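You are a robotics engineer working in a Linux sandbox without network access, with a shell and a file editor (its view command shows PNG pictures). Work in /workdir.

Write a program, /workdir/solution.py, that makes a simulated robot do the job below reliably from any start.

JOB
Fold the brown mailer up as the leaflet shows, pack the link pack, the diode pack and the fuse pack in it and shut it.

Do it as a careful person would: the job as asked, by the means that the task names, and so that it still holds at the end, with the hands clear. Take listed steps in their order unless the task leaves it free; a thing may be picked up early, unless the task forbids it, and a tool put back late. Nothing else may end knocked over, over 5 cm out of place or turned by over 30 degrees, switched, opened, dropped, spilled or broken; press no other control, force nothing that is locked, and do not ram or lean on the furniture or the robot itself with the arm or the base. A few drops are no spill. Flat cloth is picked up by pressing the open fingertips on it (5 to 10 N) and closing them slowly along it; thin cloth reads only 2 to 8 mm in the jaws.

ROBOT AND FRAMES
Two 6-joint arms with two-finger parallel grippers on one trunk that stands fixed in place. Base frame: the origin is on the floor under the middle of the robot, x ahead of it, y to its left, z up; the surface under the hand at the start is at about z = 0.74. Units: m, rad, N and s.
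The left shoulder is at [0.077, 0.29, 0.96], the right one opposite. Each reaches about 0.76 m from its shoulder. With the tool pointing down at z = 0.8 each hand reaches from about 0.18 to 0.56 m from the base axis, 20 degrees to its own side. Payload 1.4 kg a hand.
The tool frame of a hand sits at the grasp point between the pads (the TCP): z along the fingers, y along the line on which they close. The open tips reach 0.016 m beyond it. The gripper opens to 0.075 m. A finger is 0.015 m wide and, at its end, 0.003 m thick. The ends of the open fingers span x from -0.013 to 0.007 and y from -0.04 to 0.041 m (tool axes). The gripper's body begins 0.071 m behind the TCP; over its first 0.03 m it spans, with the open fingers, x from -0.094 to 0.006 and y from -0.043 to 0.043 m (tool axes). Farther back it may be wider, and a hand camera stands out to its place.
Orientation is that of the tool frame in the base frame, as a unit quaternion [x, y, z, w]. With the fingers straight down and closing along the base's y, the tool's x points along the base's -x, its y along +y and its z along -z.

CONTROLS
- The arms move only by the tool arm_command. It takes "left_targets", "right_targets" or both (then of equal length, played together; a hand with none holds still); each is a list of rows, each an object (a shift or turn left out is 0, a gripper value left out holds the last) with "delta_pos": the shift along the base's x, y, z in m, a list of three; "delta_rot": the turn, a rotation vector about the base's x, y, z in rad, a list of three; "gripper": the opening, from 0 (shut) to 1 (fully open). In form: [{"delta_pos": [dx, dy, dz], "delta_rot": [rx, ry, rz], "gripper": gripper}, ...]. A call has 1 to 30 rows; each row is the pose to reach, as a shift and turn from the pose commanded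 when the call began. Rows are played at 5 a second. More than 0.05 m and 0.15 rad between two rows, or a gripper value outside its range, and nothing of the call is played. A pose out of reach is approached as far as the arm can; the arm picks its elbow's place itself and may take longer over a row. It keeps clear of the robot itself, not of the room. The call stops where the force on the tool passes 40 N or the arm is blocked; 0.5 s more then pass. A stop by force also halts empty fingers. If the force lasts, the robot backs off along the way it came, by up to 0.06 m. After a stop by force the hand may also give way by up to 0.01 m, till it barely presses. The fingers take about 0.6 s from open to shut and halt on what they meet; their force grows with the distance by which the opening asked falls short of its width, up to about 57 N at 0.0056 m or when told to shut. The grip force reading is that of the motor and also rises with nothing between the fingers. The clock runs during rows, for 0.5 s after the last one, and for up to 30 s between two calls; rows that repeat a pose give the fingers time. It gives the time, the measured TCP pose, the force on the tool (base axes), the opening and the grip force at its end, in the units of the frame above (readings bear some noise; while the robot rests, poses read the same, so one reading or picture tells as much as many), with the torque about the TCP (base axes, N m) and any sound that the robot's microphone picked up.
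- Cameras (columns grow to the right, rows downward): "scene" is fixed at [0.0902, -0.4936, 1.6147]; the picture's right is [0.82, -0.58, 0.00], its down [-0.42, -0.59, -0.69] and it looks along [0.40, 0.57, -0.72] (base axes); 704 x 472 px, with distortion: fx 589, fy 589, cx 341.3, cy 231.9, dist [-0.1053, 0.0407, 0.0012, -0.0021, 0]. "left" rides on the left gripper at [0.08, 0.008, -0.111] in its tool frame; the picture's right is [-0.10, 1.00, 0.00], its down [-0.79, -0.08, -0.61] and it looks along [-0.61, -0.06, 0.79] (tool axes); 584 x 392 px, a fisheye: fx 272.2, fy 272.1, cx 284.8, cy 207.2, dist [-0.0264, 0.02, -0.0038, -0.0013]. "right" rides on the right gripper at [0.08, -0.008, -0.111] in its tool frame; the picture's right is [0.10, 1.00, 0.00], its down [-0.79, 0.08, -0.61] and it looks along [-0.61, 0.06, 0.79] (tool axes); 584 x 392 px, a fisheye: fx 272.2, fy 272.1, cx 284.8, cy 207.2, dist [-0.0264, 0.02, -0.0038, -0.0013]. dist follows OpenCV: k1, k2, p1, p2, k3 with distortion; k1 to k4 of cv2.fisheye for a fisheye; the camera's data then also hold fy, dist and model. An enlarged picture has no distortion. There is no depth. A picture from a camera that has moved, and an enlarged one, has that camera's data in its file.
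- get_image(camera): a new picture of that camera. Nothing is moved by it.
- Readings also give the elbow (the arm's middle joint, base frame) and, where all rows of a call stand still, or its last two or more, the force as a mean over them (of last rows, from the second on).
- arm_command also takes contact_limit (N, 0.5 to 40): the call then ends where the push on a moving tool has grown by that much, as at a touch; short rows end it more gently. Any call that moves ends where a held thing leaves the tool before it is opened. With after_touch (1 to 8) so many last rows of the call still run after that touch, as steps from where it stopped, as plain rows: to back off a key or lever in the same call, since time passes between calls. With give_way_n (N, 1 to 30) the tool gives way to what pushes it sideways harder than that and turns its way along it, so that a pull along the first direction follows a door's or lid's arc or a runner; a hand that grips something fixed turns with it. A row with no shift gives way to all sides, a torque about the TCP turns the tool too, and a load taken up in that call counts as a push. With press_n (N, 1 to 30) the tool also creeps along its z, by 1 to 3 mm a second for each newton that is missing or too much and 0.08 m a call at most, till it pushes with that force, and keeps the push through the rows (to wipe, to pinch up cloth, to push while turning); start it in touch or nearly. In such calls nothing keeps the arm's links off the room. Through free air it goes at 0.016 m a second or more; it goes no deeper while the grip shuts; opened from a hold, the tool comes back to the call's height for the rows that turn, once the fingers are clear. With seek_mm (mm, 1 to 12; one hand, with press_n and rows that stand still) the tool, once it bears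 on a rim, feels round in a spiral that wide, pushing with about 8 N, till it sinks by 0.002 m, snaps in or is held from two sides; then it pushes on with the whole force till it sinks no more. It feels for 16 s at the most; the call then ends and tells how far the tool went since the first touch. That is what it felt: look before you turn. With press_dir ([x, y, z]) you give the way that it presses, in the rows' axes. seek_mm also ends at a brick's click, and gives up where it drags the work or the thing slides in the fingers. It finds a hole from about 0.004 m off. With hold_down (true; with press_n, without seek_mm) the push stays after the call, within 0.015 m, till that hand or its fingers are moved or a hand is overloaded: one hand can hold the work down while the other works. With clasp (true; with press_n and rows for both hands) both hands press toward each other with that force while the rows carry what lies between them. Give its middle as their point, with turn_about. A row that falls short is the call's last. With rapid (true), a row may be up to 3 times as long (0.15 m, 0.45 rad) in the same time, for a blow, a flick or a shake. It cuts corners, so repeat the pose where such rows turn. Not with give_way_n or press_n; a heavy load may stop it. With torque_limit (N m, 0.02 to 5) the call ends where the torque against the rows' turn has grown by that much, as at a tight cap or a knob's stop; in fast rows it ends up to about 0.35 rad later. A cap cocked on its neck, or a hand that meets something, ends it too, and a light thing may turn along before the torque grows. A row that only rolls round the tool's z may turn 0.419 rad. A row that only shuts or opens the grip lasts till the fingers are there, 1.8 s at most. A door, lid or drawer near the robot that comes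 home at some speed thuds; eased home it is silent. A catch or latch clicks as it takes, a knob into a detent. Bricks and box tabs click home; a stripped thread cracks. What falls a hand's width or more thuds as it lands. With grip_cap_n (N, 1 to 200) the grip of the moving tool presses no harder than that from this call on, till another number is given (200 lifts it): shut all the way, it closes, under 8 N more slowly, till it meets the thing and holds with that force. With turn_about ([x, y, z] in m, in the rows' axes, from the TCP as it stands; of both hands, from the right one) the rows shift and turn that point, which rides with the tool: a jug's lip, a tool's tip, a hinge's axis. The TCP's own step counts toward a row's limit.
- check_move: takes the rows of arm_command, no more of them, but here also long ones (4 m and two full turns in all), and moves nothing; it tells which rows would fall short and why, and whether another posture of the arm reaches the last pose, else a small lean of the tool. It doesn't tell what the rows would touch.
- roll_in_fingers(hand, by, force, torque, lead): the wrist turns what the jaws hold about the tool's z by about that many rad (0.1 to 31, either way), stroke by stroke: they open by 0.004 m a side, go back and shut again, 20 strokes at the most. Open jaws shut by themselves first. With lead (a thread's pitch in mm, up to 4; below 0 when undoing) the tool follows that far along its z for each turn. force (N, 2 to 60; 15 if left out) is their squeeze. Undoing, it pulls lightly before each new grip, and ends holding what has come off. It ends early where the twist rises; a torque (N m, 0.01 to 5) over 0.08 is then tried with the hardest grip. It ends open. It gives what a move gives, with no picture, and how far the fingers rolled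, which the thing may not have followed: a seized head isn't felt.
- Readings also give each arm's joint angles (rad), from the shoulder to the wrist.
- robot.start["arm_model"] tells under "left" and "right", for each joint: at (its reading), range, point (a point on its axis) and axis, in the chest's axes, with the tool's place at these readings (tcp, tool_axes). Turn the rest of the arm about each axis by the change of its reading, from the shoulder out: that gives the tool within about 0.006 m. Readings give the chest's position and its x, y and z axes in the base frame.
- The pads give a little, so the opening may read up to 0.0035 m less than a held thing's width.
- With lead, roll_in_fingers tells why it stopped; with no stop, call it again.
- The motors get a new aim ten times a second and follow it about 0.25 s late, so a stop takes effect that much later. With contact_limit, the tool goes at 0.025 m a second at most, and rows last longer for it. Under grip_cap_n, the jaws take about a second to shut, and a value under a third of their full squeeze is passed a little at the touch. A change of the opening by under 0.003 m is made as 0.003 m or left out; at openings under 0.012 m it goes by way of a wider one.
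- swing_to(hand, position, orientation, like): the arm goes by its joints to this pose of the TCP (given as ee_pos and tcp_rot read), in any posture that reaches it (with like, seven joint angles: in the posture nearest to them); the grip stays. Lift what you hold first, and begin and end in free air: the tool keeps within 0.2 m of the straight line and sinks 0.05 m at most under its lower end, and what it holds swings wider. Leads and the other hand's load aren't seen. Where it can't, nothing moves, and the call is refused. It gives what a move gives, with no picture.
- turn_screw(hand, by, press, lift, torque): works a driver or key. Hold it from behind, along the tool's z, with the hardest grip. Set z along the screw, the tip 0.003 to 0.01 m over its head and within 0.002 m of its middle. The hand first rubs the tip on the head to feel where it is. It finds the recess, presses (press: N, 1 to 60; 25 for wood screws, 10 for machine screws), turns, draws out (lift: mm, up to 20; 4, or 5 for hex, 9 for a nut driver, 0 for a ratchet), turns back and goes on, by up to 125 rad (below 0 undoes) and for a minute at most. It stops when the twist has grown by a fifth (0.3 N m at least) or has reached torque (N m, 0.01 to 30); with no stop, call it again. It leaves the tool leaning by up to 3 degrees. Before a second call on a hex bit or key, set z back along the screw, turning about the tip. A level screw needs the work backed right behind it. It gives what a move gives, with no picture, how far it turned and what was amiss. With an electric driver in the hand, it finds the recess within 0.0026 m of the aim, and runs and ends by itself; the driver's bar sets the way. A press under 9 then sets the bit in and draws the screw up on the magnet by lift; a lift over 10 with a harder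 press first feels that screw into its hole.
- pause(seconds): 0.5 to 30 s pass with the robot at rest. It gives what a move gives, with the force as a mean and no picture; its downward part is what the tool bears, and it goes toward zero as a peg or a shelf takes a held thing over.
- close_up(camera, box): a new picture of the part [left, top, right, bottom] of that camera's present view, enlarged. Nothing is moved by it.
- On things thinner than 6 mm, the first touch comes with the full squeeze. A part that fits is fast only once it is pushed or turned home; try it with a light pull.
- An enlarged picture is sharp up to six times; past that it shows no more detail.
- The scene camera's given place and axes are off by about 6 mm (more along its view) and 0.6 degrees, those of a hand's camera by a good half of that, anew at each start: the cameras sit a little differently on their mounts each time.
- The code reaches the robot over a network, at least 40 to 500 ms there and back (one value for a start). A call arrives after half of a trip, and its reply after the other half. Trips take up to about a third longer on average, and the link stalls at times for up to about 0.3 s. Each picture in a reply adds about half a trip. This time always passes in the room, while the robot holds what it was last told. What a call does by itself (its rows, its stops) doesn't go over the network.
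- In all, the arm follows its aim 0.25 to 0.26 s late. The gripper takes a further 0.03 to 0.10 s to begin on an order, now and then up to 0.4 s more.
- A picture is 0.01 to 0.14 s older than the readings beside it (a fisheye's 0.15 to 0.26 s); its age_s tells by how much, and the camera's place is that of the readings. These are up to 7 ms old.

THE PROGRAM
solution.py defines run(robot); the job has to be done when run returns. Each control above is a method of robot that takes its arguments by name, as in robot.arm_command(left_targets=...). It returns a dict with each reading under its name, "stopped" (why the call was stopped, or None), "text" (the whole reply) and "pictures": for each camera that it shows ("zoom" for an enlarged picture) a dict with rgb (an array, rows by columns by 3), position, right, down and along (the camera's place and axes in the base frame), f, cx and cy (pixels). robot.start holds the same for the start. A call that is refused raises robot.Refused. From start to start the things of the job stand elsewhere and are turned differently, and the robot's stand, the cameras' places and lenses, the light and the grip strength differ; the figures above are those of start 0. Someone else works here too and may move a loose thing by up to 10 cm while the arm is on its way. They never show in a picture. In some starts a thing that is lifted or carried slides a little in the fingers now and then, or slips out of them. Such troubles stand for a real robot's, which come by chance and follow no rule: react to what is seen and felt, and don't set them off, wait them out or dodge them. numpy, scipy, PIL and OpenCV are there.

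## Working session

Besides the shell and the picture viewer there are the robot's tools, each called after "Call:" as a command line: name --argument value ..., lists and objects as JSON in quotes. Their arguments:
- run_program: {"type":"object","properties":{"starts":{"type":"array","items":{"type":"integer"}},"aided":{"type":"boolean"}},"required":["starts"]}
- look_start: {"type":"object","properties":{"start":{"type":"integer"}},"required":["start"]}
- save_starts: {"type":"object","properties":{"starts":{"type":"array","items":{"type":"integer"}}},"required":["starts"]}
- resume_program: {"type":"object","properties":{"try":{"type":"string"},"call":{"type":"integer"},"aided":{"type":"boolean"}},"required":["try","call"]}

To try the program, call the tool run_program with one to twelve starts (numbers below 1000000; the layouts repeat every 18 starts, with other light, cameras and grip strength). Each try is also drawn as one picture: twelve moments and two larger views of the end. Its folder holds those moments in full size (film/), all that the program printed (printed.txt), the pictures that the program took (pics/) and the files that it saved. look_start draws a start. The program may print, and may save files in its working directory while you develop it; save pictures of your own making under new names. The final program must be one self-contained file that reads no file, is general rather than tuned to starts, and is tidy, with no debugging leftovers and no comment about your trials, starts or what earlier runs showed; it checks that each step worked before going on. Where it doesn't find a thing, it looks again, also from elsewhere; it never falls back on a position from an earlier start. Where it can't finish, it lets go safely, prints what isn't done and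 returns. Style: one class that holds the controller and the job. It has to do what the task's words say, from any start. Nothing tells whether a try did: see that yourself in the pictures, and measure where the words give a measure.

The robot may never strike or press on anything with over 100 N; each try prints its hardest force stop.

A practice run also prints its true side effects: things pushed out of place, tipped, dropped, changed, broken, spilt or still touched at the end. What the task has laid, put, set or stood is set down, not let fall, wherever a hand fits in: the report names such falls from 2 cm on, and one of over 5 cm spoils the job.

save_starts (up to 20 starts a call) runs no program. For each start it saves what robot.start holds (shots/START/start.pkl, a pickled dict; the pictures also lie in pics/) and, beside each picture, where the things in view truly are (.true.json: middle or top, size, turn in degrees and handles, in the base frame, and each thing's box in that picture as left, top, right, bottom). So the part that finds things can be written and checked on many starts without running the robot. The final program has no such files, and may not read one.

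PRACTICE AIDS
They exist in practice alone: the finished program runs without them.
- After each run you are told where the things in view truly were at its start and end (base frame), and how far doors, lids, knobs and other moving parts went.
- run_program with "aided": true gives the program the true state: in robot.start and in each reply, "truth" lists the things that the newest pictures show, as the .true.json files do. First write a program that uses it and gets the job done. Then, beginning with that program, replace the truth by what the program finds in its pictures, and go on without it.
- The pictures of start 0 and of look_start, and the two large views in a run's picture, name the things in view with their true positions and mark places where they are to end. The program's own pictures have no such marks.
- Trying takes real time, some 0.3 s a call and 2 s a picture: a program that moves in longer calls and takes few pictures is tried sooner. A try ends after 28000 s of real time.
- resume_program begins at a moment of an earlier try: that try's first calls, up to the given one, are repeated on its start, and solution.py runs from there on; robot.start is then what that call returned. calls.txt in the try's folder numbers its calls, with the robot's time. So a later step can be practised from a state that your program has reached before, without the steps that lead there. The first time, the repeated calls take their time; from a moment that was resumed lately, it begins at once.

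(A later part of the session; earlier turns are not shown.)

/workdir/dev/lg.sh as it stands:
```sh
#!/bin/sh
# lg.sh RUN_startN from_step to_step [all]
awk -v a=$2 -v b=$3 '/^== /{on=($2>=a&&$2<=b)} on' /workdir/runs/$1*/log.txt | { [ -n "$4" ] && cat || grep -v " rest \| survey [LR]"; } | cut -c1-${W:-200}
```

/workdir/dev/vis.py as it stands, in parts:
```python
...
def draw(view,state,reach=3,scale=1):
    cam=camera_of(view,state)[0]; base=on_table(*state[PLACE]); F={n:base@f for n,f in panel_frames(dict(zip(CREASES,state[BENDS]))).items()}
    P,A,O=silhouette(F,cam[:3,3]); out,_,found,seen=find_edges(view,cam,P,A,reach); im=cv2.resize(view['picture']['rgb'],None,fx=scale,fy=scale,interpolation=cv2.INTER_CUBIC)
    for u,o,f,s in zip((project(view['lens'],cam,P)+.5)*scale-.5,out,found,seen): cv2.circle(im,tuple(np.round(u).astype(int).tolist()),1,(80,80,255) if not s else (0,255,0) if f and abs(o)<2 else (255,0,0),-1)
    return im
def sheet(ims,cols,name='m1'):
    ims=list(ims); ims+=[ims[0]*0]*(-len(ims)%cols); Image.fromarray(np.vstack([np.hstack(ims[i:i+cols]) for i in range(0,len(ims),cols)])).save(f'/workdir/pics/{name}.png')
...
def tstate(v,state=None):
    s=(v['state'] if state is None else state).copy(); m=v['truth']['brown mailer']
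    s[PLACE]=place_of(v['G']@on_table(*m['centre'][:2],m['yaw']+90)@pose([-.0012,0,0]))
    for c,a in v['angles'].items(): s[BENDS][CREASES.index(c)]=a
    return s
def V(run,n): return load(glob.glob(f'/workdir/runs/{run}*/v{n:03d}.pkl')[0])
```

Call:
run_program --starts '[0,3,5,12,10]' --aided true

```text
start 0: the program ran to its end; ended at 111 s after 61 calls; force stops 1, the hardest at 40 N; side effects: mailer left roll is still touched; picture: runs/064_start0/film.png
truly, at the start (base frame, m): brown mailer middle [0.42, 0.045, 0.741], turned -96.0 degrees; link pack middle [0.505, -0.244, 0.748], turned 4.0 degrees; brown mailer inside top [0.424, 0.045, 0.743], turned -96.0 degrees; diode pack middle [0.607, -0.185, 0.748], turned 57.0 degrees; fuse pack middle [0.552, 0.317, 0.748], turned -154.0 degrees; brown mailer left front ear middle [0.346, 0.178, 0.741], turned to -0.0 degrees (shut 90.0, open 0.0); brown mailer front wall middle [0.332, 0.054, 0.741], turned to 0.0 degrees (shut 90.0, open 0.0); brown mailer left outer wall middle [0.434, 0.181, 0.741], turned to -0.0 degrees (shut 90.0, open 0.0); brown mailer left wall top middle [0.438, 0.216, 0.741], turned to 0.0 degrees (shut 90.0, open 0.0); brown mailer left inner wall middle [0.441, 0.251, 0.741], turned to 0.0 degrees (shut 90.0, open 0.0); brown mailer right front ear middle [0.321, -0.07, 0.741], turned to -0.0 degrees (shut 90.0, open 0.0); two-stud strip middle [0.36, -0.405, 0.745], turned -5.0 degrees; brown mailer left back ear middle [0.52, 0.161, 0.741], turned to 0.0 degrees (shut 90.0, open 0.0); brown mailer back wall middle [0.509, 0.036, 0.741], turned to -0.0 degrees (shut 90.0, open 0.0); brown mailer right outer wall middle [0.407, -0.09, 0.741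], turned to -0.0 degrees (shut 90.0, open 0.0); three-stud strip middle [0.4, -0.35, 0.745], turned 1.0 degrees
truly, at the end (base frame, m): brown mailer middle [0.367, 0.073, 0.742], turned -91.0 degrees; link pack middle [0.505, -0.244, 0.748], turned 4.0 degrees; brown mailer inside top [0.371, 0.073, 0.743], turned -91.0 degrees; diode pack middle [0.631, -0.235, 0.748], turned 57.0 degrees; fuse pack middle [0.552, 0.317, 0.748], turned -154.0 degrees; brown mailer left inner wall middle [0.372, 0.28, 0.742], turned to 0.4 degrees (shut 90.0, open 0.0); brown mailer left wall top middle [0.371, 0.245, 0.741], turned to 0.2 degrees (shut 90.0, open 0.0); brown mailer left outer wall middle [0.37, 0.209, 0.742], turned to -0.1 degrees (shut 90.0, open 0.0); brown mailer left front ear middle [0.282, 0.2, 0.742], turned to 0.0 degrees (shut 90.0, open 0.0); brown mailer left back ear middle [0.457, 0.196, 0.742], turned to 0.0 degrees (shut 90.0, open 0.0); brown mailer right inner wall middle [0.362, -0.134, 0.742], turned to -0.0 degrees (shut 90.0, open 0.0); brown mailer right wall top middle [0.363, -0.099, 0.742], turned to 0.3 degrees (shut 90.0, open 0.0); brown mailer right outer wall middle [0.363, -0.063, 0.742], turned to -0.0 degrees (shut 90.0, open 0.0); brown mailer right front ear middle [0.276, -0.05, 0.742], turned to 0.0 degrees (shut 90.0, open 0.0); brown mailer left lid wing middle [0.546, 0.184, 0.742], turned to 0.0 degrees (shut 90.0, open 0.0); brown mailer front wall middle [0.278, 0.075, 0.742], turned to 0.1 degrees (shut 90.0, open 0.0)
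truly, parts that move: brown mailer left front ear turns from 90 (shut) to 0 (open) degrees: -0 at the start, -0 to -0 on the way, 0 at the end; brown mailer front wall turns from 90 (shut) to 0 (open) degrees: 0 at the start, 0 to 0.1 on the way, 0.1 at the end; brown mailer left outer wall turns from 90 (shut) to 0 (open) degrees: -0 at the start, -0.1 to -0 on the way, -0.1 at the end; brown mailer left wall top turns from 90 (shut) to 0 (open) degrees: 0 at the start, -0.2 to 0.4 on the way, 0.2 at the end; brown mailer left inner wall turns from 90 (shut) to 0 (open) degrees: 0 at the start, 0 to 0.4 on the way, 0.4 at the end; brown mailer right front ear turns from 90 (shut) to 0 (open) degrees: -0 at the start, -0 to -0 on the way, 0 at the end; brown mailer left back ear turns from 90 (shut) to 0 (open) degrees: 0 at the start, 0 to 0 on the way, 0 at the end; brown mailer back wall turns from 90 (shut) to 0 (open) degrees: -0 at the start, -0 to -0 on the way, -0 at the end
Stopped: stopped in row 5 (left hand): the force on the tool passed its limit at 40 N (the readings are from after the stop); the commanded pose is now the measured one. Not done: lift the left flap, lift the right flap, lift the front, raise the front, raise the back, take lid left, shift, right ears, right side, take lid right, shift again, left ears, left side, let go, pack the link pack, pack the diode pack, pack the fuse pack, take lid high, tuck, right wing, take front, left wing, let go front, shut
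END lift the left flap 61 111  box(1,-1)1

start 3: the program ran to its end; ended at 311 s after 146 calls; force stops 0; side effects: mailer lid is still touched; mailer left dust is still touched; mailer right side is still touched; mailer right inner is still touched; picture: runs/064_start3/film.png
truly, at the start (base frame, m): brown mailer middle [0.341, 0.039, 0.741], turned -76.0 degrees; link pack middle [0.271, -0.219, 0.748], turned 149.0 degrees; brown mailer inside top [0.345, 0.04, 0.743], turned -76.0 degrees; diode pack middle [0.598, -0.239, 0.748], turned 1.0 degrees; fuse pack middle [0.443, 0.302, 0.748], turned -44.0 degrees; brown mailer right inner wall middle [0.392, -0.162, 0.741], turned to 0.0 degrees (shut 90.0, open 0.0); brown mailer right wall top middle [0.383, -0.128, 0.741], turned to 0.0 degrees (shut 90.0, open 0.0); brown mailer right outer wall middle [0.374, -0.093, 0.741], turned to -0.0 degrees (shut 90.0, open 0.0); brown mailer right front ear middle [0.287, -0.104, 0.741], turned to -0.0 degrees (shut 90.0, open 0.0); brown mailer left outer wall middle [0.308, 0.17, 0.741], turned to -0.0 degrees (shut 90.0, open 0.0); four-stud strip middle [0.33, -0.3, 0.745], turned -3.0 degrees; brown mailer right back ear middle [0.457, -0.061, 0.741], turned to 0.0 degrees (shut 90.0, open 0.0); brown mailer left front ear middle [0.225, 0.138, 0.741], turned to -0.0 degrees (shut 90.0, open 0.0); brown mailer left wall top middle [0.299, 0.205, 0.741], turned to 0.0 degrees (shut 90.0, open 0.0); brown mailer left back ear middle [0.395, 0.181, 0.741], turned to 0.0 degrees (shut 90.0, open 0.0); brown mailer left inner wall middle [0.29, 0.239, 0.741], turned to 0.0 degrees (shut 90.0, open 0.0)
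truly, at the end (base frame, m): brown mailer middle [0.368, 0.055, 0.741], turned -86.0 degrees; link pack middle [0.271, -0.219, 0.748], turned 149.0 degrees; brown mailer inside top [0.372, 0.056, 0.743], turned -86.0 degrees; diode pack middle [0.598, -0.239, 0.748], turned 1.0 degrees; fuse pack middle [0.469, 0.315, 0.748], turned -44.0 degrees; brown mailer right inner wall middle [0.373, -0.026, 0.786], turned to 115.5 degrees (shut 90.0, open 0.0); brown mailer left lid wing middle [0.428, 0.176, 0.861], turned to 0.0 degrees (shut 90.0, open 0.0); brown mailer right wall top middle [0.375, -0.045, 0.81], turned to 30.6 degrees (shut 90.0, open 0.0); brown mailer right outer wall middle [0.375, -0.047, 0.774], turned to 90.3 degrees (shut 90.0, open 0.0); brown mailer right back ear middle [0.411, -0.042, 0.776], turned to 90.0 degrees (shut 90.0, open 0.0); brown mailer right front ear middle [0.334, -0.046, 0.778], turned to 91.2 degrees (shut 90.0, open 0.0); brown mailer right lid wing middle [0.441, -0.056, 0.861], turned to 7.4 degrees (shut 90.0, open 0.0); brown mailer left back ear middle [0.421, 0.184, 0.772], turned to 0.0 degrees (shut 90.0, open 0.0); brown mailer lid middle [0.436, 0.06, 0.861], turned to 8.3 degrees (shut 90.0, open 0.0); brown mailer back wall middle [0.429, 0.06, 0.774], turned to 80.3 degrees (shut 90.0, open 0.0); brown mailer front wall middle [0.303, 0.051, 0.773], turned to 74.4 degrees (shut 90.0, open 0.0)
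truly, parts that move: brown mailer right inner wall turns from 90 (shut) to 0 (open) degrees: 0 at the start, 0 to 122.2 on the way, 115.5 at the end; brown mailer right wall top turns from 90 (shut) to 0 (open) degrees: 0 at the start, -0.1 to 30.6 on the way, 30.6 at the end; brown mailer right outer wall turns from 90 (shut) to 0 (open) degrees: -0 at the start, -0.1 to 91.3 on the way, 90.3 at the end; brown mailer right front ear turns from 90 (shut) to 0 (open) degrees: -0 at the start, -27.9 to 149.5 on the way, 91.2 at the end; brown mailer left outer wall turns from 90 (shut) to 0 (open) degrees: -0 at the start, -0.1 to 0.8 on the way, 0.2 at the end; brown mailer right back ear turns from 90 (shut) to 0 (open) degrees: 0 at the start, -0.1 to 140.1 on the way, 90 at the end; brown mailer left front ear turns from 90 (shut) to 0 (open) degrees: -0 at the start, -27.9 to 0.1 on the way, -12.8 at the end; brown mailer left wall top turns from 90 (shut) to 0 (open) degrees: 0 at the start, -0.1 to 0.3 on the way, -0.1 at the end
Stopped: the inner wall caught on an ear. Not done: right side, take lid right, shift again, left ears, left side, let go, pack the link pack, pack the diode pack, pack the fuse pack, take lid high, tuck, right wing, take front, left wing, let go front, shut
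END right side 146 311  box(1,-1)1 front=74 back=80 lid=8 rfe=91 rbe=90 ro=90 rt=31 ri=116 rw=7

start 5: the program ran to its end; ended at 133 s after 72 calls; force stops 1, the hardest at 40 N; side effects: mailer left roll is still touched; picture: runs/064_start5/film.png
truly, at the start (base frame, m): brown mailer middle [0.335, 0.168, 0.741], turned -119.0 degrees; link pack middle [0.397, -0.195, 0.748], turned 27.0 degrees; brown mailer inside top [0.338, 0.166, 0.743], turned -119.0 degrees; diode pack middle [0.577, -0.182, 0.748], turned 30.0 degrees; fuse pack middle [0.563, 0.372, 0.748], turned 45.0 degrees; brown mailer front wall middle [0.257, 0.211, 0.741], turned to 0.0 degrees (shut 90.0, open 0.0); brown mailer back wall middle [0.413, 0.125, 0.741], turned to -0.0 degrees (shut 90.0, open 0.0); brown mailer left outer wall middle [0.401, 0.287, 0.741], turned to -0.0 degrees (shut 90.0, open 0.0); brown mailer right inner wall middle [0.234, -0.013, 0.741], turned to 0.0 degrees (shut 90.0, open 0.0); brown mailer right wall top middle [0.251, 0.018, 0.741], turned to 0.0 degrees (shut 90.0, open 0.0); brown mailer left front ear middle [0.319, 0.32, 0.741], turned to -0.0 degrees (shut 90.0, open 0.0); brown mailer left back ear middle [0.472, 0.234, 0.741], turned to 0.0 degrees (shut 90.0, open 0.0); brown mailer right outer wall middle [0.269, 0.049, 0.741], turned to -0.0 degrees (shut 90.0, open 0.0); brown mailer left wall top middle [0.419, 0.318, 0.741], turned to 0.0 degrees (shut 90.0, open 0.0); brown mailer right back ear middle [0.351, 0.016, 0.741], turned to 0.0 degrees (shut 90.0, open 0.0); brown mailer right front ear middle [0.197, 0.102, 0.741], turned to -0.0 degrees (shut 90.0, open 0.0)
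truly, at the end (base frame, m): brown mailer middle [0.334, 0.104, 0.742], turned -90.0 degrees; link pack middle [0.404, -0.208, 0.748], turned 27.0 degrees; brown mailer inside top [0.338, 0.105, 0.743], turned -90.0 degrees; diode pack middle [0.577, -0.182, 0.748], turned 30.0 degrees; fuse pack middle [0.563, 0.372, 0.748], turned 45.0 degrees; brown mailer left inner wall middle [0.333, 0.312, 0.742], turned to 0.1 degrees (shut 90.0, open 0.0); brown mailer left wall top middle [0.334, 0.276, 0.741], turned to 0.1 degrees (shut 90.0, open 0.0); brown mailer left outer wall middle [0.334, 0.24, 0.741], turned to -0.0 degrees (shut 90.0, open 0.0); brown mailer left front ear middle [0.246, 0.229, 0.742], turned to 0.0 degrees (shut 90.0, open 0.0); brown mailer left back ear middle [0.421, 0.23, 0.742], turned to 0.0 degrees (shut 90.0, open 0.0); brown mailer right inner wall middle [0.335, -0.103, 0.742], turned to -0.0 degrees (shut 90.0, open 0.0); brown mailer right wall top middle [0.335, -0.067, 0.742], turned to -0.0 degrees (shut 90.0, open 0.0); brown mailer right outer wall middle [0.335, -0.032, 0.742], turned to 0.0 degrees (shut 90.0, open 0.0); brown mailer right front ear middle [0.247, -0.021, 0.742], turned to 0.0 degrees (shut 90.0, open 0.0); four-stud strip middle [0.28, -0.25, 0.745], turned -3.0 degrees; brown mailer front wall middle [0.245, 0.104, 0.742], turned to 0.0 degrees (shut 90.0, open 0.0)
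truly, parts that move: brown mailer front wall turns from 90 (shut) to 0 (open) degrees: 0 at the start, 0 to 0 on the way, 0 at the end; brown mailer back wall turns from 90 (shut) to 0 (open) degrees: -0 at the start, -0 to -0 on the way, -0 at the end; brown mailer left outer wall turns from 90 (shut) to 0 (open) degrees: -0 at the start, -0.1 to -0 on the way, -0 at the end; brown mailer right inner wall turns from 90 (shut) to 0 (open) degrees: 0 at the start, 0 to 0 on the way, -0 at the end; brown mailer right wall top turns from 90 (shut) to 0 (open) degrees: 0 at the start, 0 to 0 on the way, -0 at the end; brown mailer left front ear turns from 90 (shut) to 0 (open) degrees: -0 at the start, -0 to -0 on the way, 0 at the end; brown mailer left back ear turns from 90 (shut) to 0 (open) degrees: 0 at the start, -0.1 to 0 on the way, 0 at the end; brown mailer right outer wall turns from 90 (shut) to 0 (open) degrees: -0 at the start, -0 to -0 on the way, 0 at the end
Stopped: stopped in row 2 (left hand): the force on the tool passed its limit at 40 N (the readings are from after the stop); the commanded pose is now the measured one. Not done: lift the left flap, lift the right flap, lift the front, raise the front, raise the back, take lid left, shift, right ears, right side, take lid right, shift again, left ears, left side, let go, pack the link pack, pack the diode pack, pack the fuse pack, take lid high, tuck, right wing, take front, left wing, let go front, shut
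END lift the left flap 72 133  box(-2,0)-0

start 12: the program ran to its end; ended at 203 s after 104 calls; force stops 0; side effects: mailer right dust is still touched; picture: runs/064_start12/film.png
truly, at the start (base frame, m): brown mailer middle [0.374, 0.098, 0.741], turned -86.0 degrees; link pack middle [0.336, -0.191, 0.748], turned 2.0 degrees; brown mailer inside top [0.378, 0.099, 0.743], turned -86.0 degrees; diode pack middle [0.528, -0.129, 0.748], turned -128.0 degrees; fuse pack middle [0.551, 0.324, 0.748], turned -122.0 degrees; brown mailer right front ear middle [0.294, -0.032, 0.741], turned to -0.0 degrees (shut 90.0, open 0.0); brown mailer right wall top middle [0.385, -0.073, 0.741], turned to 0.0 degrees (shut 90.0, open 0.0); brown mailer right inner wall middle [0.387, -0.108, 0.741], turned to 0.0 degrees (shut 90.0, open 0.0); brown mailer right outer wall middle [0.382, -0.037, 0.741], turned to -0.0 degrees (shut 90.0, open 0.0); brown mailer left outer wall middle [0.365, 0.234, 0.741], turned to -0.0 degrees (shut 90.0, open 0.0); brown mailer left front ear middle [0.278, 0.218, 0.741], turned to -0.0 degrees (shut 90.0, open 0.0); brown mailer left wall top middle [0.363, 0.27, 0.741], turned to 0.0 degrees (shut 90.0, open 0.0); brown mailer left inner wall middle [0.36, 0.305, 0.741], turned to 0.0 degrees (shut 90.0, open 0.0); brown mailer right back ear middle [0.469, -0.021, 0.741], turned to 0.0 degrees (shut 90.0, open 0.0); four-stud strip middle [0.33, -0.25, 0.745], turned -3.0 degrees; brown mailer front wall middle [0.285, 0.093, 0.741], turned to 0.0 degrees (shut 90.0, open 0.0)
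truly, at the end (base frame, m): brown mailer middle [0.285, 0.086, 0.757], turned -104.0 degrees; link pack middle [0.289, -0.206, 0.748], turned 2.0 degrees; brown mailer inside top [0.289, 0.085, 0.758], turned -104.0 degrees; diode pack middle [0.607, -0.101, 0.748], turned -125.0 degrees; fuse pack middle [0.551, 0.324, 0.748], turned -122.0 degrees; brown mailer right lid wing middle [0.385, -0.059, 0.815], turned to -5.8 degrees (shut 90.0, open 0.0); brown mailer left lid wing middle [0.441, 0.166, 0.816], turned to -0.0 degrees (shut 90.0, open 0.0); brown mailer right back ear middle [0.334, -0.055, 0.752], turned to 0.2 degrees (shut 90.0, open 0.0); brown mailer lid middle [0.412, 0.054, 0.816], turned to 53.9 degrees (shut 90.0, open 0.0); brown mailer left back ear middle [0.397, 0.187, 0.752], turned to 0.0 degrees (shut 90.0, open 0.0); brown mailer tuck flap middle [0.435, 0.048, 0.896], turned to 0.1 degrees (shut 90.0, open 0.0); brown mailer back wall middle [0.367, 0.065, 0.752], turned to 35.5 degrees (shut 90.0, open 0.0); brown mailer right outer wall middle [0.251, -0.045, 0.758], turned to 0.4 degrees (shut 90.0, open 0.0); brown mailer right wall top middle [0.242, -0.08, 0.758], turned to -0.3 degrees (shut 90.0, open 0.0); brown mailer left outer wall middle [0.319, 0.218, 0.758], turned to 2.0 degrees (shut 90.0, open 0.0); brown mailer right inner wall middle [0.237, -0.113, 0.769], turned to 21.2 degrees (shut 90.0, open 0.0)
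truly, parts that move: brown mailer right front ear turns from 90 (shut) to 0 (open) degrees: -0 at the start, -31 to 0.1 on the way, -14.6 at the end; brown mailer right wall top turns from 90 (shut) to 0 (open) degrees: 0 at the start, -0.3 to 0.3 on the way, -0.3 at the end; brown mailer right inner wall turns from 90 (shut) to 0 (open) degrees: 0 at the start, 0 to 50.5 on the way, 21.2 at the end; brown mailer right outer wall turns from 90 (shut) to 0 (open) degrees: -0 at the start, -0.1 to 0.9 on the way, 0.4 at the end; brown mailer left outer wall turns from 90 (shut) to 0 (open) degrees: -0 at the start, -0.2 to 2 on the way, 2 at the end; brown mailer left front ear turns from 90 (shut) to 0 (open) degrees: -0 at the start, -31 to -0 on the way, -14.6 at the end; brown mailer left wall top turns from 90 (shut) to 0 (open) degrees: 0 at the start, 0 to 1.6 on the way, 0.5 at the end; brown mailer left inner wall turns from 90 (shut) to 0 (open) degrees: 0 at the start, 0 to 50.3 on the way, 21.1 at the end
Stopped: the grip missed the card. Not done: take lid left, shift, right ears, right side, take lid right, shift again, left ears, left side, let go, pack the link pack, pack the diode pack, pack the fuse pack, take lid high, tuck, right wing, take front, left wing, let go front, shut
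END take lid left 104 203  box(-76,24)-13 tilt16 back=36 lid=54 lo=2 ri=21 rw=-6

start 10: the program ran to its end; ended at 115 s after 72 calls; force stops 1, the hardest at 40 N; side effects: mailer left roll is still touched; picture: runs/064_start10/film.png
truly, at the start (base frame, m): brown mailer middle [0.427, 0.051, 0.741], turned -66.0 degrees; link pack middle [0.385, -0.208, 0.748], turned -173.0 degrees; brown mailer inside top [0.431, 0.053, 0.743], turned -66.0 degrees; diode pack middle [0.512, -0.267, 0.748], turned 168.0 degrees; fuse pack middle [0.494, 0.328, 0.748], turned -160.0 degrees; brown mailer left front ear middle [0.296, 0.129, 0.741], turned to -0.0 degrees (shut 90.0, open 0.0); brown mailer left outer wall middle [0.371, 0.175, 0.741], turned to -0.0 degrees (shut 90.0, open 0.0); brown mailer left wall top middle [0.357, 0.208, 0.741], turned to 0.0 degrees (shut 90.0, open 0.0); brown mailer left inner wall middle [0.342, 0.24, 0.741], turned to 0.0 degrees (shut 90.0, open 0.0); brown mailer front wall middle [0.346, 0.015, 0.741], turned to 0.0 degrees (shut 90.0, open 0.0); brown mailer right front ear middle [0.398, -0.099, 0.741], turned to -0.0 degrees (shut 90.0, open 0.0); brown mailer left back ear middle [0.456, 0.201, 0.741], turned to 0.0 degrees (shut 90.0, open 0.0); brown mailer right outer wall middle [0.483, -0.073, 0.741], turned to -0.0 degrees (shut 90.0, open 0.0); brown mailer back wall middle [0.508, 0.087, 0.741], turned to -0.0 degrees (shut 90.0, open 0.0); brown mailer right wall top middle [0.497, -0.106, 0.741], turned to 0.0 degrees (shut 90.0, open 0.0); brown mailer right inner wall middle [0.512, -0.138, 0.741], turned to 0.0 degrees (shut 90.0, open 0.0)
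truly, at the end (base frame, m): brown mailer middle [0.381, 0.054, 0.742], turned -91.0 degrees; link pack middle [0.388, -0.247, 0.748], turned -173.0 degrees; brown mailer inside top [0.385, 0.053, 0.743], turned -91.0 degrees; diode pack middle [0.512, -0.267, 0.748], turned 168.0 degrees; fuse pack middle [0.494, 0.328, 0.748], turned -160.0 degrees; brown mailer left inner wall middle [0.383, 0.261, 0.742], turned to 0.5 degrees (shut 90.0, open 0.0); brown mailer left wall top middle [0.383, 0.225, 0.741], turned to 0.2 degrees (shut 90.0, open 0.0); brown mailer left outer wall middle [0.382, 0.19, 0.742], turned to -0.1 degrees (shut 90.0, open 0.0); brown mailer left front ear middle [0.295, 0.179, 0.742], turned to 0.1 degrees (shut 90.0, open 0.0); brown mailer left back ear middle [0.47, 0.178, 0.742], turned to 0.1 degrees (shut 90.0, open 0.0); brown mailer right inner wall middle [0.379, -0.154, 0.742], turned to -0.0 degrees (shut 90.0, open 0.0); brown mailer right wall top middle [0.379, -0.118, 0.742], turned to 0.6 degrees (shut 90.0, open 0.0); brown mailer right front ear middle [0.292, -0.071, 0.742], turned to 0.2 degrees (shut 90.0, open 0.0); brown mailer right outer wall middle [0.379, -0.082, 0.742], turned to -0.0 degrees (shut 90.0, open 0.0); brown mailer left lid wing middle [0.559, 0.168, 0.742], turned to 0.0 degrees (shut 90.0, open 0.0); brown mailer front wall middle [0.292, 0.054, 0.742], turned to 0.1 degrees (shut 90.0, open 0.0)
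truly, parts that move: brown mailer left front ear turns from 90 (shut) to 0 (open) degrees: -0 at the start, -0 to 0.1 on the way, 0.1 at the end; brown mailer left outer wall turns from 90 (shut) to 0 (open) degrees: -0 at the start, -0.1 to -0 on the way, -0.1 at the end; brown mailer left wall top turns from 90 (shut) to 0 (open) degrees: 0 at the start, -0.3 to 0.5 on the way, 0.2 at the end; brown mailer left inner wall turns from 90 (shut) to 0 (open) degrees: 0 at the start, 0 to 0.5 on the way, 0.5 at the end; brown mailer front wall turns from 90 (shut) to 0 (open) degrees: 0 at the start, 0 to 0.1 on the way, 0.1 at the end; brown mailer right front ear turns from 90 (shut) to 0 (open) degrees: -0 at the start, -0 to 0.2 on the way, 0.2 at the end; brown mailer left back ear turns from 90 (shut) to 0 (open) degrees: 0 at the start, 0 to 0.1 on the way, 0.1 at the end; brown mailer right outer wall turns from 90 (shut) to 0 (open) degrees: -0 at the start, -0 to -0 on the way, -0 at the end
Stopped: stopped in row 5 (left hand): the force on the tool passed its limit at 40 N (the readings are from after the stop); the commanded pose is now the measured one. Not done: lift the left flap, lift the right flap, lift the front, raise the front, raise the back, take lid left, shift, right ears, right side, take lid right, shift again, left ears, left side, let go, pack the link pack, pack the diode pack, pack the fuse pack, take lid high, tuck, right wing, take front, left wing, let go front, shut
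END lift the left flap 72 115  box(1,1)-0 rt=1
```

```bash
cd /workdir; for s in 0 5 10; do W=190 dev/lg.sh 064_start$s 3 3 | tail -8 | cut -c1-150; done; W=200 dev/lg.sh 064_start12 6 8; W=200 dev/lg.sh 064_start3 7 11
```

```text
  54 t97 pinch_up L(-13,175,1)e(-0,-22,-29)g0.0f[-3,0,15] box(1,3)1 
  55 t101 pinch_up L(-11,206,65)e(2,-1,2)g74.9f[-1,0,-3] box(1,3)1 
  LOC v22 [ 0.361  0.072 -1.865] 0.2s 0.97 off(1,-1)0.8 lt=0/-3 li=0/4
  58 t106 pinch_up L(-10,210,43)e(-2,1,-3)g74.9f[-4,1,0] box(1,-1)1 
  59 t107 pinch_up L(-14,211,11)e(-6,2,-2)g74.9f[1,1,4] box(1,-1)1 
  60 t109 pinch_up L(-12,210,5)e(-4,1,-0)g74.6f[-1,2,18] box(1,-1)1 
  61 t111 pinch_up L(-11,211,2)e(0,0,0)g74.6f[-1,0,4] box(1,-1)1  STOP stopped in row 5 (left hand): the force on the tool passed its limit at 40 N (t
END lift the left flap 61 111.1  box(1,-1)1 
  65 t120 pinch_up L(-9,204,67)e(3,-2,3)g74.8f[0,-1,-4] box(-1,3)-0 lt=1
  LOC v26 [ 0.34   0.097 -0.253] 0.2s 0.98 off(-1,-2)-0.4 lt=1/-3 li=0/4
  68 t126 pinch_up L(-11,209,44)e(-3,-0,-1)g74.8f[-5,1,2] box(-1,-2)-0 lt=1
  69 t128 pinch_up L(-14,209,12)e(-6,-1,-2)g74.8f[1,1,2] box(-1,-2)-0 lt=1
  70 t130 pinch_up L(-14,209,5)e(-6,-1,-0)g74.5f[-1,2,19] box(-1,-2)-0 
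  71 t132 pinch_up L(-23,209,-0)e(-9,1,-1)g74.5f[-2,-3,30] box(-1,-2)-0 
  72 t133 pinch_up L(-20,211,2)e(0,0,0)g71.7f[0,0,6] box(-2,0)-0  STOP stopped in row 2 (left hand): the force on the tool passed its limit at 40 N (t
END lift the left flap 72 132.6  box(-2,0)-0 
  65 t102 pinch_up L(-13,174,1)e(-1,-23,-28)g0.0f[0,2,15] box(-1,4)-0 rt=1
  66 t105 pinch_up L(-10,207,65)e(3,-1,2)g75.0f[0,0,-3] box(-1,3)-0 rt=1
  LOC v29 [ 0.377  0.053 -0.779] 0.2s 0.98 off(1,-0)-0.1 li=0/4
  69 t110 pinch_up L(-10,208,44)e(-2,-1,-2)g74.6f[-5,2,2] box(1,-0)-0 rt=1
  70 t112 pinch_up L(-13,209,12)e(-5,0,-2)g74.6f[0,-1,2] box(1,-0)-0 rt=1
  71 t114 pinch_up L(-14,209,5)e(-6,-1,-1)g74.1f[0,1,20] box(1,-0)-0 rt=1
  72 t115 pinch_up L(-12,210,2)e(0,0,0)g74.1f[0,0,3] box(1,1)-0 rt=1 STOP stopped in row 5 (left hand): the force on the tool passed its limit at 40 N
END lift the left flap 72 115.4  box(1,1)-0 rt=1
== 6 raise the front call 72 t 124
  73 t127 raise_front R(-95,60,79)e(-3,1,-3)g75.1f[0,0,5] L(40,46,60)e(-0,1,-3)g22.0f[-5,2,1] box(1,2)-0 front=18 lt=1 li=21 ro=1
  74 t130 pin L(28,48,-3)e(-12,3,-6)g22.0f[1,1,30] box(1,2)-0 front=18 lt=1 li=21 ro=1
  75 t132 raise_front R(-96,59,20)e(-3,0,-2)g75.1f[1,0,3] box(1,2)-0 front=18 lt=1 ro=1
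  76 t137 raise_front R(-9,50,47)e(2,-5,2)g44.7f[-8,2,3] box(1,2)-0 front=120 lt=1 ro=1 ri=21
  77 t138 raise_front R(2,51,39)e(-0,-4,2)g44.7f[-10,1,5] box(1,2)-0 front=135 lfe=-1 lt=1 rfe=-1 ri=21
  78 t140 raise_front R(5,51,35)e(-4,-4,8)g44.9f[-8,2,11] box(2,2)-0 front=141 lfe=-11 lt=1 rfe=-11 ri=21
  79 t141 raise_front R(7,52,32)e(-2,-3,5)g44.9f[-9,2,14] box(2,2)-0 front=145 lfe=-21 lt=1 rfe=-21 ri=21
  81 t155 raise_front R(-58,71,105)e(2,-6,7)g44.7f[2,-4,0] box(2,2)-0 front=88 lfe=-15 lt=1 li=21 rfe=-15
  82 t158 unpin L(32,50,88)e(4,1,4)g22.0f[1,0,-3] box(1,2)-0 front=88 lfe=-15 lt=1 li=21 rfe=-15 ri=21
  LOC v26 [ 0.373  0.057 -1.81 ] 0.4s 0.99 off(-1,1)-0.4 lfe=-15/-12 rfe=-15/-13
== 7 raise the back call 85 t 161
  86 t165 raise_back R(178,177,92)e(2,3,-2)g60.0f[-10,-1,2] L(-53,61,94)e(3,1,-2)g44.9f[-3,2,0] box(-1,1)-0 front=88 lfe=-15 lt=1 li=21 ri=21
  87 t166 raise_back L(-61,63,45)e(-4,3,-1)g44.9f[0,-1,3] box(-1,1)-0 front=88 lfe=-15 lt=1 li=21 rfe=-15
  88 t168 grip L(-59,62,45)e(-2,2,-1)g2.6f[-1,0,5] box(-2,1)-0 front=90 lfe=-15 lt=1 li=21 rfe=-15
  89 t170 raise_back L(-44,61,143)e(3,1,-3)g2.6f[-7,0,-1] R(175,170,39)e(-1,1,-0)g60.0f[0,1,2] box(2,-0)-0 tilt18 front=83 lfe=-15 lt=1 li=21 ri=21
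  90 t172 raise_back R(176,113,36)e(0,-1,2)g60.0f[-7,1,3] box(1,-0)-0 tilt18 front=83 back=1 lid=1 lfe=-15 lt=1 li=21
  91 t174 raise_back L(-64,64,45)e(-8,4,-1)g2.6f[0,3,11] R(163,113,54)e(2,4,-9)g60.3f[-7,0,0] box(-8,3)1 tilt8 front=100 back=2 lid=1 lfe=-15 lo=1 lt=1 li=21 rw=4
  92 t176 grip R(159,111,57)e(-3,2,-5)g2.0f[-5,1,1] box(-6,2)1 tilt5 front=97 back=8 lid=13 lfe=-15 lo=1 lt=1 li=21 rw=22
  93 t179 raise_back L(-8,0,86)e(-0,0,-2)g0.0f[-4,5,0] box(-9,3)1 tilt6 front=88 back=8 lid=11 lfe=-15 rfe=-15 rw=22
  94 t182 pin L(-14,2,1)e(-6,2,-2)g0.0f[-1,1,22] box(-8,4)1 front=88 back=20 lid=5 lfe=-15 lo=1 rfe=-15 rw=23
  95 t186 raise_back R(71,113,115)e(1,3,-1)g2.0f[6,-1,6] box(-8,4)1 front=88 back=74 lid=8 lfe=-15 lo=1 rfe=-15 rw=10
  96 t189 unpin L(-9,1,91)e(4,-2,2)g0.0f[0,1,-4] box(-8,4)1 front=88 back=74 lid=8 lfe=-15 ri=21 rw=10
  97 t191 raise_back L(-39,203,124)e(1,3,4)g0.0f[5,-1,-1] box(-8,4)1 lid=8 lfe=-15 lo=1 li=21 ri=21 rw=10
  98 t192 steady R(64,114,112)e(3,4,-4)g2.0f[5,0,12] box(-8,4)1 lid=12 lfe=-15 lo=1 li=21 ri=21 rw=7
  LOC v28 [ 0.364  0.061 -0.775] 0.3s 1.00 off(1,1)-0.4 back=75/76 lid=12/11 rw=7/3
  101 t196 steady R(69,119,113)e(7,8,-4)g2.0f[6,1,13] box(1,1)-0 back=76 lid=12 lfe=-15 li=21 ri=21 rw=7
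== 8 take lid left call 101 t 196
  102 t200 take_lid L(62,139,183)e(-0,1,-4)g44.7f[-7,-1,-1] box(1,1)-0 back=76 lid=12 rfe=-15 ri=21 rw=7
  103 t201 take_lid L(53,81,105)e(-9,-2,-2)g44.7f[0,1,3] box(-76,24)-13 tilt16 back=36 lid=54 lo=2 ri=21 rw=-6
  104 t203 grip L(57,80,104)e(-5,-3,-2)g0.0f[-2,0,2] box(-76,24)-13 tilt16 back=36 lid=54 lo=2 ri=21 rw=-6
END take lid left 104 203.2  box(-76,24)-13 tilt16 back=36 lid=54 lo=2 ri=21 rw=-6
== 7 raise the back call 79 t 152
  80 t156 raise_back R(178,181,91)e(2,7,-3)g59.7f[-11,-2,2] L(-58,63,93)e(-1,3,-3)g45.4f[-4,3,0] box(1,0)1 front=87 lfe=-13 li=21 ri=21
  81 t157 raise_back L(-59,63,43)e(-2,3,-3)g45.4f[1,0,3] box(1,0)1 front=87 lfe=-13 li=21 rfe=-13 ri=21
  82 t159 grip L(-57,62,43)e(-1,2,-3)g2.5f[1,1,3] box(0,0)1 front=90 lfe=-13 li=21 rfe=-13 ri=21
  83 t162 raise_back L(-47,60,142)e(0,-0,-3)g2.5f[-7,1,-1] R(176,168,41)e(-0,-1,2)g59.7f[0,1,3] box(-1,-1)-0 tilt18 front=83 back=1 lfe=-13 li=21 ri=21
  84 t163 raise_back R(172,112,34)e(-4,-2,0)g59.7f[0,0,0] box(-2,-1)-0 tilt18 front=84 back=1 lid=1 lfe=-13 li=21
  85 t165 raise_back L(-60,62,44)e(-4,2,-2)g2.5f[1,2,4] R(166,113,60)e(4,4,-2)g59.7f[-11,0,2] box(-4,2)1 tilt10 front=101 back=1 lid=1 lfe=-13 li=21 rw=4
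  86 t167 grip R(162,110,64)e(0,2,1)g2.1f[-6,1,3] box(-2,1)1 tilt7 front=98 back=8 lid=12 lfe=-13 li=21 rw=22
  87 t171 raise_back L(-9,-1,87)e(-1,-1,-1)g0.0f[-4,4,0] box(-3,2)1 tilt8 front=87 back=8 lid=11 lfe=-13 rfe=-13 rw=22
  88 t174 pin L(-12,2,2)e(-4,2,-1)g0.0f[-1,0,24] box(-3,3)1 front=87 back=22 lid=4 lfe=-13 lo=1 rfe=-13 rw=22
  89 t178 raise_back R(74,113,117)e(3,2,-2)g2.1f[6,-1,6] box(-3,3)1 front=87 back=75 lid=8 lfe=-13 lo=1 rfe=-13 rw=9
  90 t180 unpin L(-10,3,92)e(3,0,2)g0.0f[0,0,-4] box(-3,3)1 front=87 back=75 lid=8 lfe=-13 ri=21 rw=8
  91 t182 raise_back L(-38,200,124)e(2,-0,4)g0.0f[5,-1,1] box(-3,3)1 lid=8 lfe=-13 li=21 ri=21 rw=8
  92 t184 steady R(64,113,114)e(3,2,-5)g2.1f[6,-1,12] box(-3,3)1 lid=10 lfe=-13 li=21 ri=21 rw=7
  LOC v26 [0.367 0.048 1.077] 0.3s 0.99 off(2,0)0.1 back=78/78 lid=10/9 rfe=-13/-9 rw=6/4
  95 t188 steady R(67,116,114)e(5,6,-6)g2.1f[6,1,13] box(2,0)0 back=78 lid=10 li=21 rfe=-13 ri=21 rw=7
== 8 take lid left call 95 t 188
  96 t191 take_lid L(64,141,182)e(2,3,-5)g44.6f[-6,0,-1] box(2,-1)0 back=78 lid=10 rfe=-13 ri=21 rw=7
  97 t193 take_lid L(62,83,106)e(-0,-0,-1)g44.6f[0,1,3] box(2,-1)0 back=78 lid=10 lo=1 ri=21 rw=7
  98 t195 grip L(68,83,105)e(6,-0,-1)g2.3f[1,3,2] box(-1,-1)2 back=78 lid=10 lo=1 lw=-1 ri=21 rw=8
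  99 t196 take_hold L(63,85,100)e(1,2,-7)g2.3f[6,3,20] R(70,115,119)e(8,4,-1)g2.1f[4,2,-5] box(-1,-1)1 back=78 lid=10 lo=1 lw=-1 ri=21 rw=8
  100 t199 release R(65,166,202)e(3,0,2)g35.0f[0,-2,-4] box(-2,-1)1 front=87 back=76 lid=12 lfe=-13 lo=1 li=21 lw=-1 rw=7
  LOC v27 [0.363 0.046 2.054] 0.1s 0.93 off(1,1)0.2 lfe=-13/-10 rw=7/4
  103 t204 steady L(63,85,103)e(1,2,-3)g2.3f[6,2,14] box(1,1)0 back=84 lid=6 lfe=-13 lo=1 rfe=-13 ri=21 rw=7
== 9 shift call 103 t 204
  104 t208 shift_tray R(-12,49,100)e(-0,-1,-3)g0.0f[-4,4,1] box(1,1)0 front=87 back=84 lid=6 lo=1 rfe=-13 rw=7
  105 t210 pin R(-17,54,5)e(-5,4,2)g0.0f[-1,4,24] box(1,1)0 front=87 back=84 lid=6 lo=1 rfe=-13
  106 t214 shift_tray R(6,44,5)e(-9,2,2)g0.0f[-14,6,21] L(86,93,105)e(-2,2,-2)g2.3f[-6,-1,3] box(16,9)1 front=87 back=79 lid=6 rfe=-13
  107 t214 shift_tray R(7,45,5)e(-12,1,2)g0.0f[-14,5,21] box(16,9)1 front=87 back=79 lid=6 rfe=-13
  108 t216 steady L(59,86,102)e(-3,3,-4)g2.3f[5,-2,14] box(-7,-0)2 front=87 back=80 lid=8 lw=-1 rfe=-13
  109 t218 unpin R(-15,53,95)e(1,-1,2)g0.0f[-2,1,-4] box(-8,1)1 front=87 back=79 lid=8 lw=-1 rfe=-13 rw=7
  LOC v28 [0.376 0.054 3.317] 0.1s 0.92 off(3,2)-0.1 lid=8/12 lfe=-13/-10 rw=7/4
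  112 t223 steady L(65,85,103)e(3,2,-4)g2.3f[6,0,14] box(3,2)-0 back=83 lid=6 lfe=-13 lw=-1 rfe=-13 ri=21 rw=7
== 10 right ears call 112 t 223
  113 t226 fold_back_ear R(80,176,62)e(1,3,-1)g0.0f[-8,-1,2] box(2,2)-0 back=83 lid=6 ri=21 rw=7
  114 t228 fold_back_ear R(87,126,14)e(-2,-1,0)g0.0f[-1,2,3] box(2,2)-0 back=83 lid=6 ri=21 rw=7
  116 t236 fold_back_ear R(33,74,19)e(5,-2,2)g0.0f[-3,3,5] box(0,3)-1 front=87 back=83 lid=6 lw=1 rfe=-13 rbe=140 ri=21 rw=7
  117 t238 fold_back_ear R(30,171,82)e(5,1,5)g0.0f[-1,-1,-4] box(0,3)-1 back=83 lid=6 lw=1 rfe=-13 rbe=79 ri=21 rw=7
  LOC v29 [0.374 0.055 2.582] 4.1s 0.90 off(2,1)-0.4 lid=6/10 lfe=-13/-10 lw=1/-2
  120 t249 fold_front_ear R(-65,132,97)e(-1,1,-3)g41.0f[-4,6,0] box(2,1)-0 back=83 lid=6 lw=1 rfe=-13 rbe=79 rw=7
  121 t250 fold_front_ear R(-66,131,39)e(-2,1,-2)g41.0f[0,-1,3] box(2,1)-0 front=87 back=83 lid=6 lw=1 rfe=-13 rbe=79 ri=21
  122 t252 fold_front_ear R(-44,125,40)e(-1,-2,-2)g2.1f[-6,3,0] box(-2,2)-0 front=86 back=80 lid=8 lw=2 rfe=32 rbe=79 ri=21 rw=7
  124 t262 fold_front_ear R(-46,71,40)e(-2,-2,-2)g2.1f[1,-1,0] box(-2,2)1 front=85 back=80 lid=8 lw=1 rfe=150 rbe=79 rw=7
  125 t265 fold_front_ear R(-25,100,91)e(3,-1,3)g19.0f[-1,0,-3] box(-2,2)1 front=85 back=80 lid=8 lw=1 rfe=86 rbe=79 rw=7
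  LOC v30 [0.369 0.055 3.159] 0.3s 0.93 off(3,2)0.1 
  128 t271 fold_front_ear R(-64,133,98)e(-0,2,-3)g40.7f[-4,4,0] box(3,2)0 back=80 lid=8 lw=1 rfe=86 rbe=79 rw=7
  129 t272 fold_front_ear R(-66,131,39)e(-3,1,-2)g40.7f[1,-1,3] box(3,2)0 front=85 back=80 lid=8 lw=1 rfe=86 rbe=79 ri=21
  130 t274 fold_front_ear R(-44,127,40)e(-1,1,-2)g0.0f[-4,3,1] box(3,2)0 front=85 back=80 lid=8 lw=1 rfe=86 rbe=79 ri=21
  132 t284 fold_front_ear R(-48,73,43)e(-4,-1,1)g0.0f[1,0,2] box(3,2)0 front=73 back=80 lid=8 lw=1 rfe=150 rbe=79
  133 t287 fold_front_ear R(-25,103,89)e(3,1,1)g19.0f[-1,0,-3] box(3,2)0 front=74 back=80 lid=8 lw=1 rfe=89 rbe=79 rw=7
  LOC v31 [0.368 0.054 3.276] 0.5s 0.90 off(4,2)-0.1 BAD tuck=0/3 lo=0/-3 lt=-0/7! rfe=89/0! ri=21/18 rw=7/3
== 11 right side call 135 t 289
  136 t292 roll_side R(1,242,51)e(-1,3,-4)g0.0f[-5,0,1] box(0,0)-0 back=80 lid=8 lw=1 rbe=79 ri=21
  137 t293 roll_side R(-3,244,2)e(-5,1,-3)g0.0f[0,0,5] box(0,0)-0 back=80 lid=8 lw=1 rbe=79 ri=21
  138 t297 roll_side R(11,141,102)e(-4,-2,3)g19.9f[5,0,-1] box(0,0)-0 back=80 lid=8 lw=1 rfe=89 rbe=81 ro=57 rt=9 ri=41 rw=7
  139 t299 roll_side R(17,92,84)e(-4,-11,2)g75.0f[-5,3,3] box(0,0)-0 back=80 lid=8 lw=1 rfe=89 rbe=89 ro=89 rt=12 ri=52 rw=7
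  140 t301 roll_side R(21,86,67)e(-0,1,-2)g42.8f[0,1,4] box(0,0)-0 front=74 back=80 lid=8 lw=1 rfe=93 rbe=96 ro=91 rt=13 ri=80 rw=7
  141 t303 roll_side R(22,86,59)e(1,0,0)g43.1f[-4,4,4] box(0,0)-0 front=74 back=80 lid=8 lw=1 rfe=93 rbe=96 ro=91 rt=10 ri=95 rw=7
  144 t308 lock_side R(24,90,48)e(3,-0,7)g28.3f[-8,7,11] box(0,0)-0 front=74 back=80 lid=8 rfe=91 rbe=91 ro=90 rt=16 ri=122 rw=7
  145 t309 lock_side R(24,90,45)e(3,-6,14)g26.8f[-9,9,11] box(0,0)-0 front=74 back=80 lid=8 rfe=91 rbe=91 ro=91 rt=24 ri=120 rw=7
  146 t311 lock_side R(27,91,45)e(6,-9,19)g26.8f[-10,7,12] box(1,-1)1 front=74 back=80 lid=8 rfe=91 rbe=90 ro=90 rt=31 ri=116 rw=7
END right side 146 310.9  box(1,-1)1 front=74 back=80 lid=8 rfe=91 rbe=90 ro=90 rt=31 ri=116 rw=7
```

```bash
cd /workdir; for s in 0 5 10; do W=190 dev/lg.sh 064_start$s 3 3 | head -7 | tail -4 | cut -c1-150; done; W=150 dev/lg.sh 064_start3 3 5 | grep -v "75.\|LOC";  cat > /tmp/a.py <<'E'
exec(open('/workdir/dev/vis.py').read())
vs=[V('064_start3',n) for n in (27,29,30,31)]
sheet([draw(v,tstate(v),scale=2)[:620] for v in vs],2)
E
python3 /tmp/a.py
```

```text
  42 t70 pinch_up L(-12,211,5)e(-4,2,-0)g74.6f[0,2,18] box(0,0)0 
  43 t72 pinch_up L(-13,212,0)e(-1,1,-1)g74.6f[-3,0,28] box(0,0)0 
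  44 t74 pinch_up L(-14,212,-0)e(-2,6,-1)g70.7f[-1,2,28] box(0,2)0 
  45 t78 pinch_up L(-13,174,1)e(-1,-23,-29)g0.0f[-1,1,14] box(-1,3)0 
  52 t88 pinch_up L(-14,210,6)e(-6,1,-0)g74.5f[0,1,20] box(0,-1)-0 
  53 t90 pinch_up L(-17,211,-0)e(-3,1,-2)g74.8f[0,-3,29] box(0,-1)-0 
  54 t92 pinch_up L(-17,212,-0)e(-3,6,-1)g70.7f[-1,3,27] box(-1,2)-0 
  55 t96 pinch_up L(-13,176,5)e(0,-20,-25)g7.1f[-3,2,17] box(-1,2)-0 
  62 t94 pinch_up L(-13,211,5)e(-5,1,-1)g73.9f[0,2,19] box(0,0)1 rt=1
  63 t96 pinch_up L(-13,211,1)e(-1,1,-0)g74.1f[-2,-2,26] box(0,0)1 rt=1
  64 t98 pinch_up L(-14,211,1)e(-1,6,-1)g70.4f[-2,3,27] box(-1,3)-0 rt=1
  65 t102 pinch_up L(-13,174,1)e(-1,-23,-28)g0.0f[0,2,15] box(-1,4)-0 rt=1
== 3 lift the left flap call 39 t 56
  42 t62 pinch_up L(-12,211,5)e(-4,1,-0)g74.7f[1,2,19] box(1,-0)1 
  43 t63 pinch_up L(-12,212,1)e(-1,1,-0)g74.7f[1,-2,21] box(1,1)1 
  44 t65 pinch_up L(-12,211,1)e(-1,5,-0)g68.2f[-2,3,27] box(-0,4)-0 
  45 t69 pinch_up L(-13,196,24)e(-1,-0,-5)g57.4f[-1,5,23] box(-0,2)-0 li=50
== 4 lift the right flap call 48 t 75
  51 t80 pinch_up R(-11,211,6)e(-3,2,-0)g74.7f[-1,1,19] box(0,-0)1 li=21
  52 t82 pinch_up R(-12,211,2)e(-2,1,1)g74.7f[2,-4,17] box(-1,-0)1 li=21
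  53 t84 pinch_up R(-12,211,2)e(-2,5,1)g64.8f[-2,2,25] box(-1,-4)1 li=21
  54 t88 pinch_up R(-12,197,25)e(-2,2,-3)g59.1f[-3,7,23] box(-1,-4)1 li=21 ri=50
== 5 lift the front call 57 t 94
  60 t100 pinch_up R(-93,61,7)e(-3,1,1)g74.7f[-1,1,22] box(1,1)0 li=21 ri=21
  61 t102 pinch_up R(-94,67,2)e(-1,7,0)g74.7f[5,-1,19] box(1,1)0 li=21 ri=21
  62 t103 pinch_up R(-93,67,-1)e(-5,7,-2)g64.0f[-4,2,28] box(-2,0)-1 li=21 ri=21
  63 t107 pinch_up R(-79,63,24)e(-1,3,-2)g61.6f[-8,2,24] box(-1,1)-1 front=46 li=21 ri=21
```

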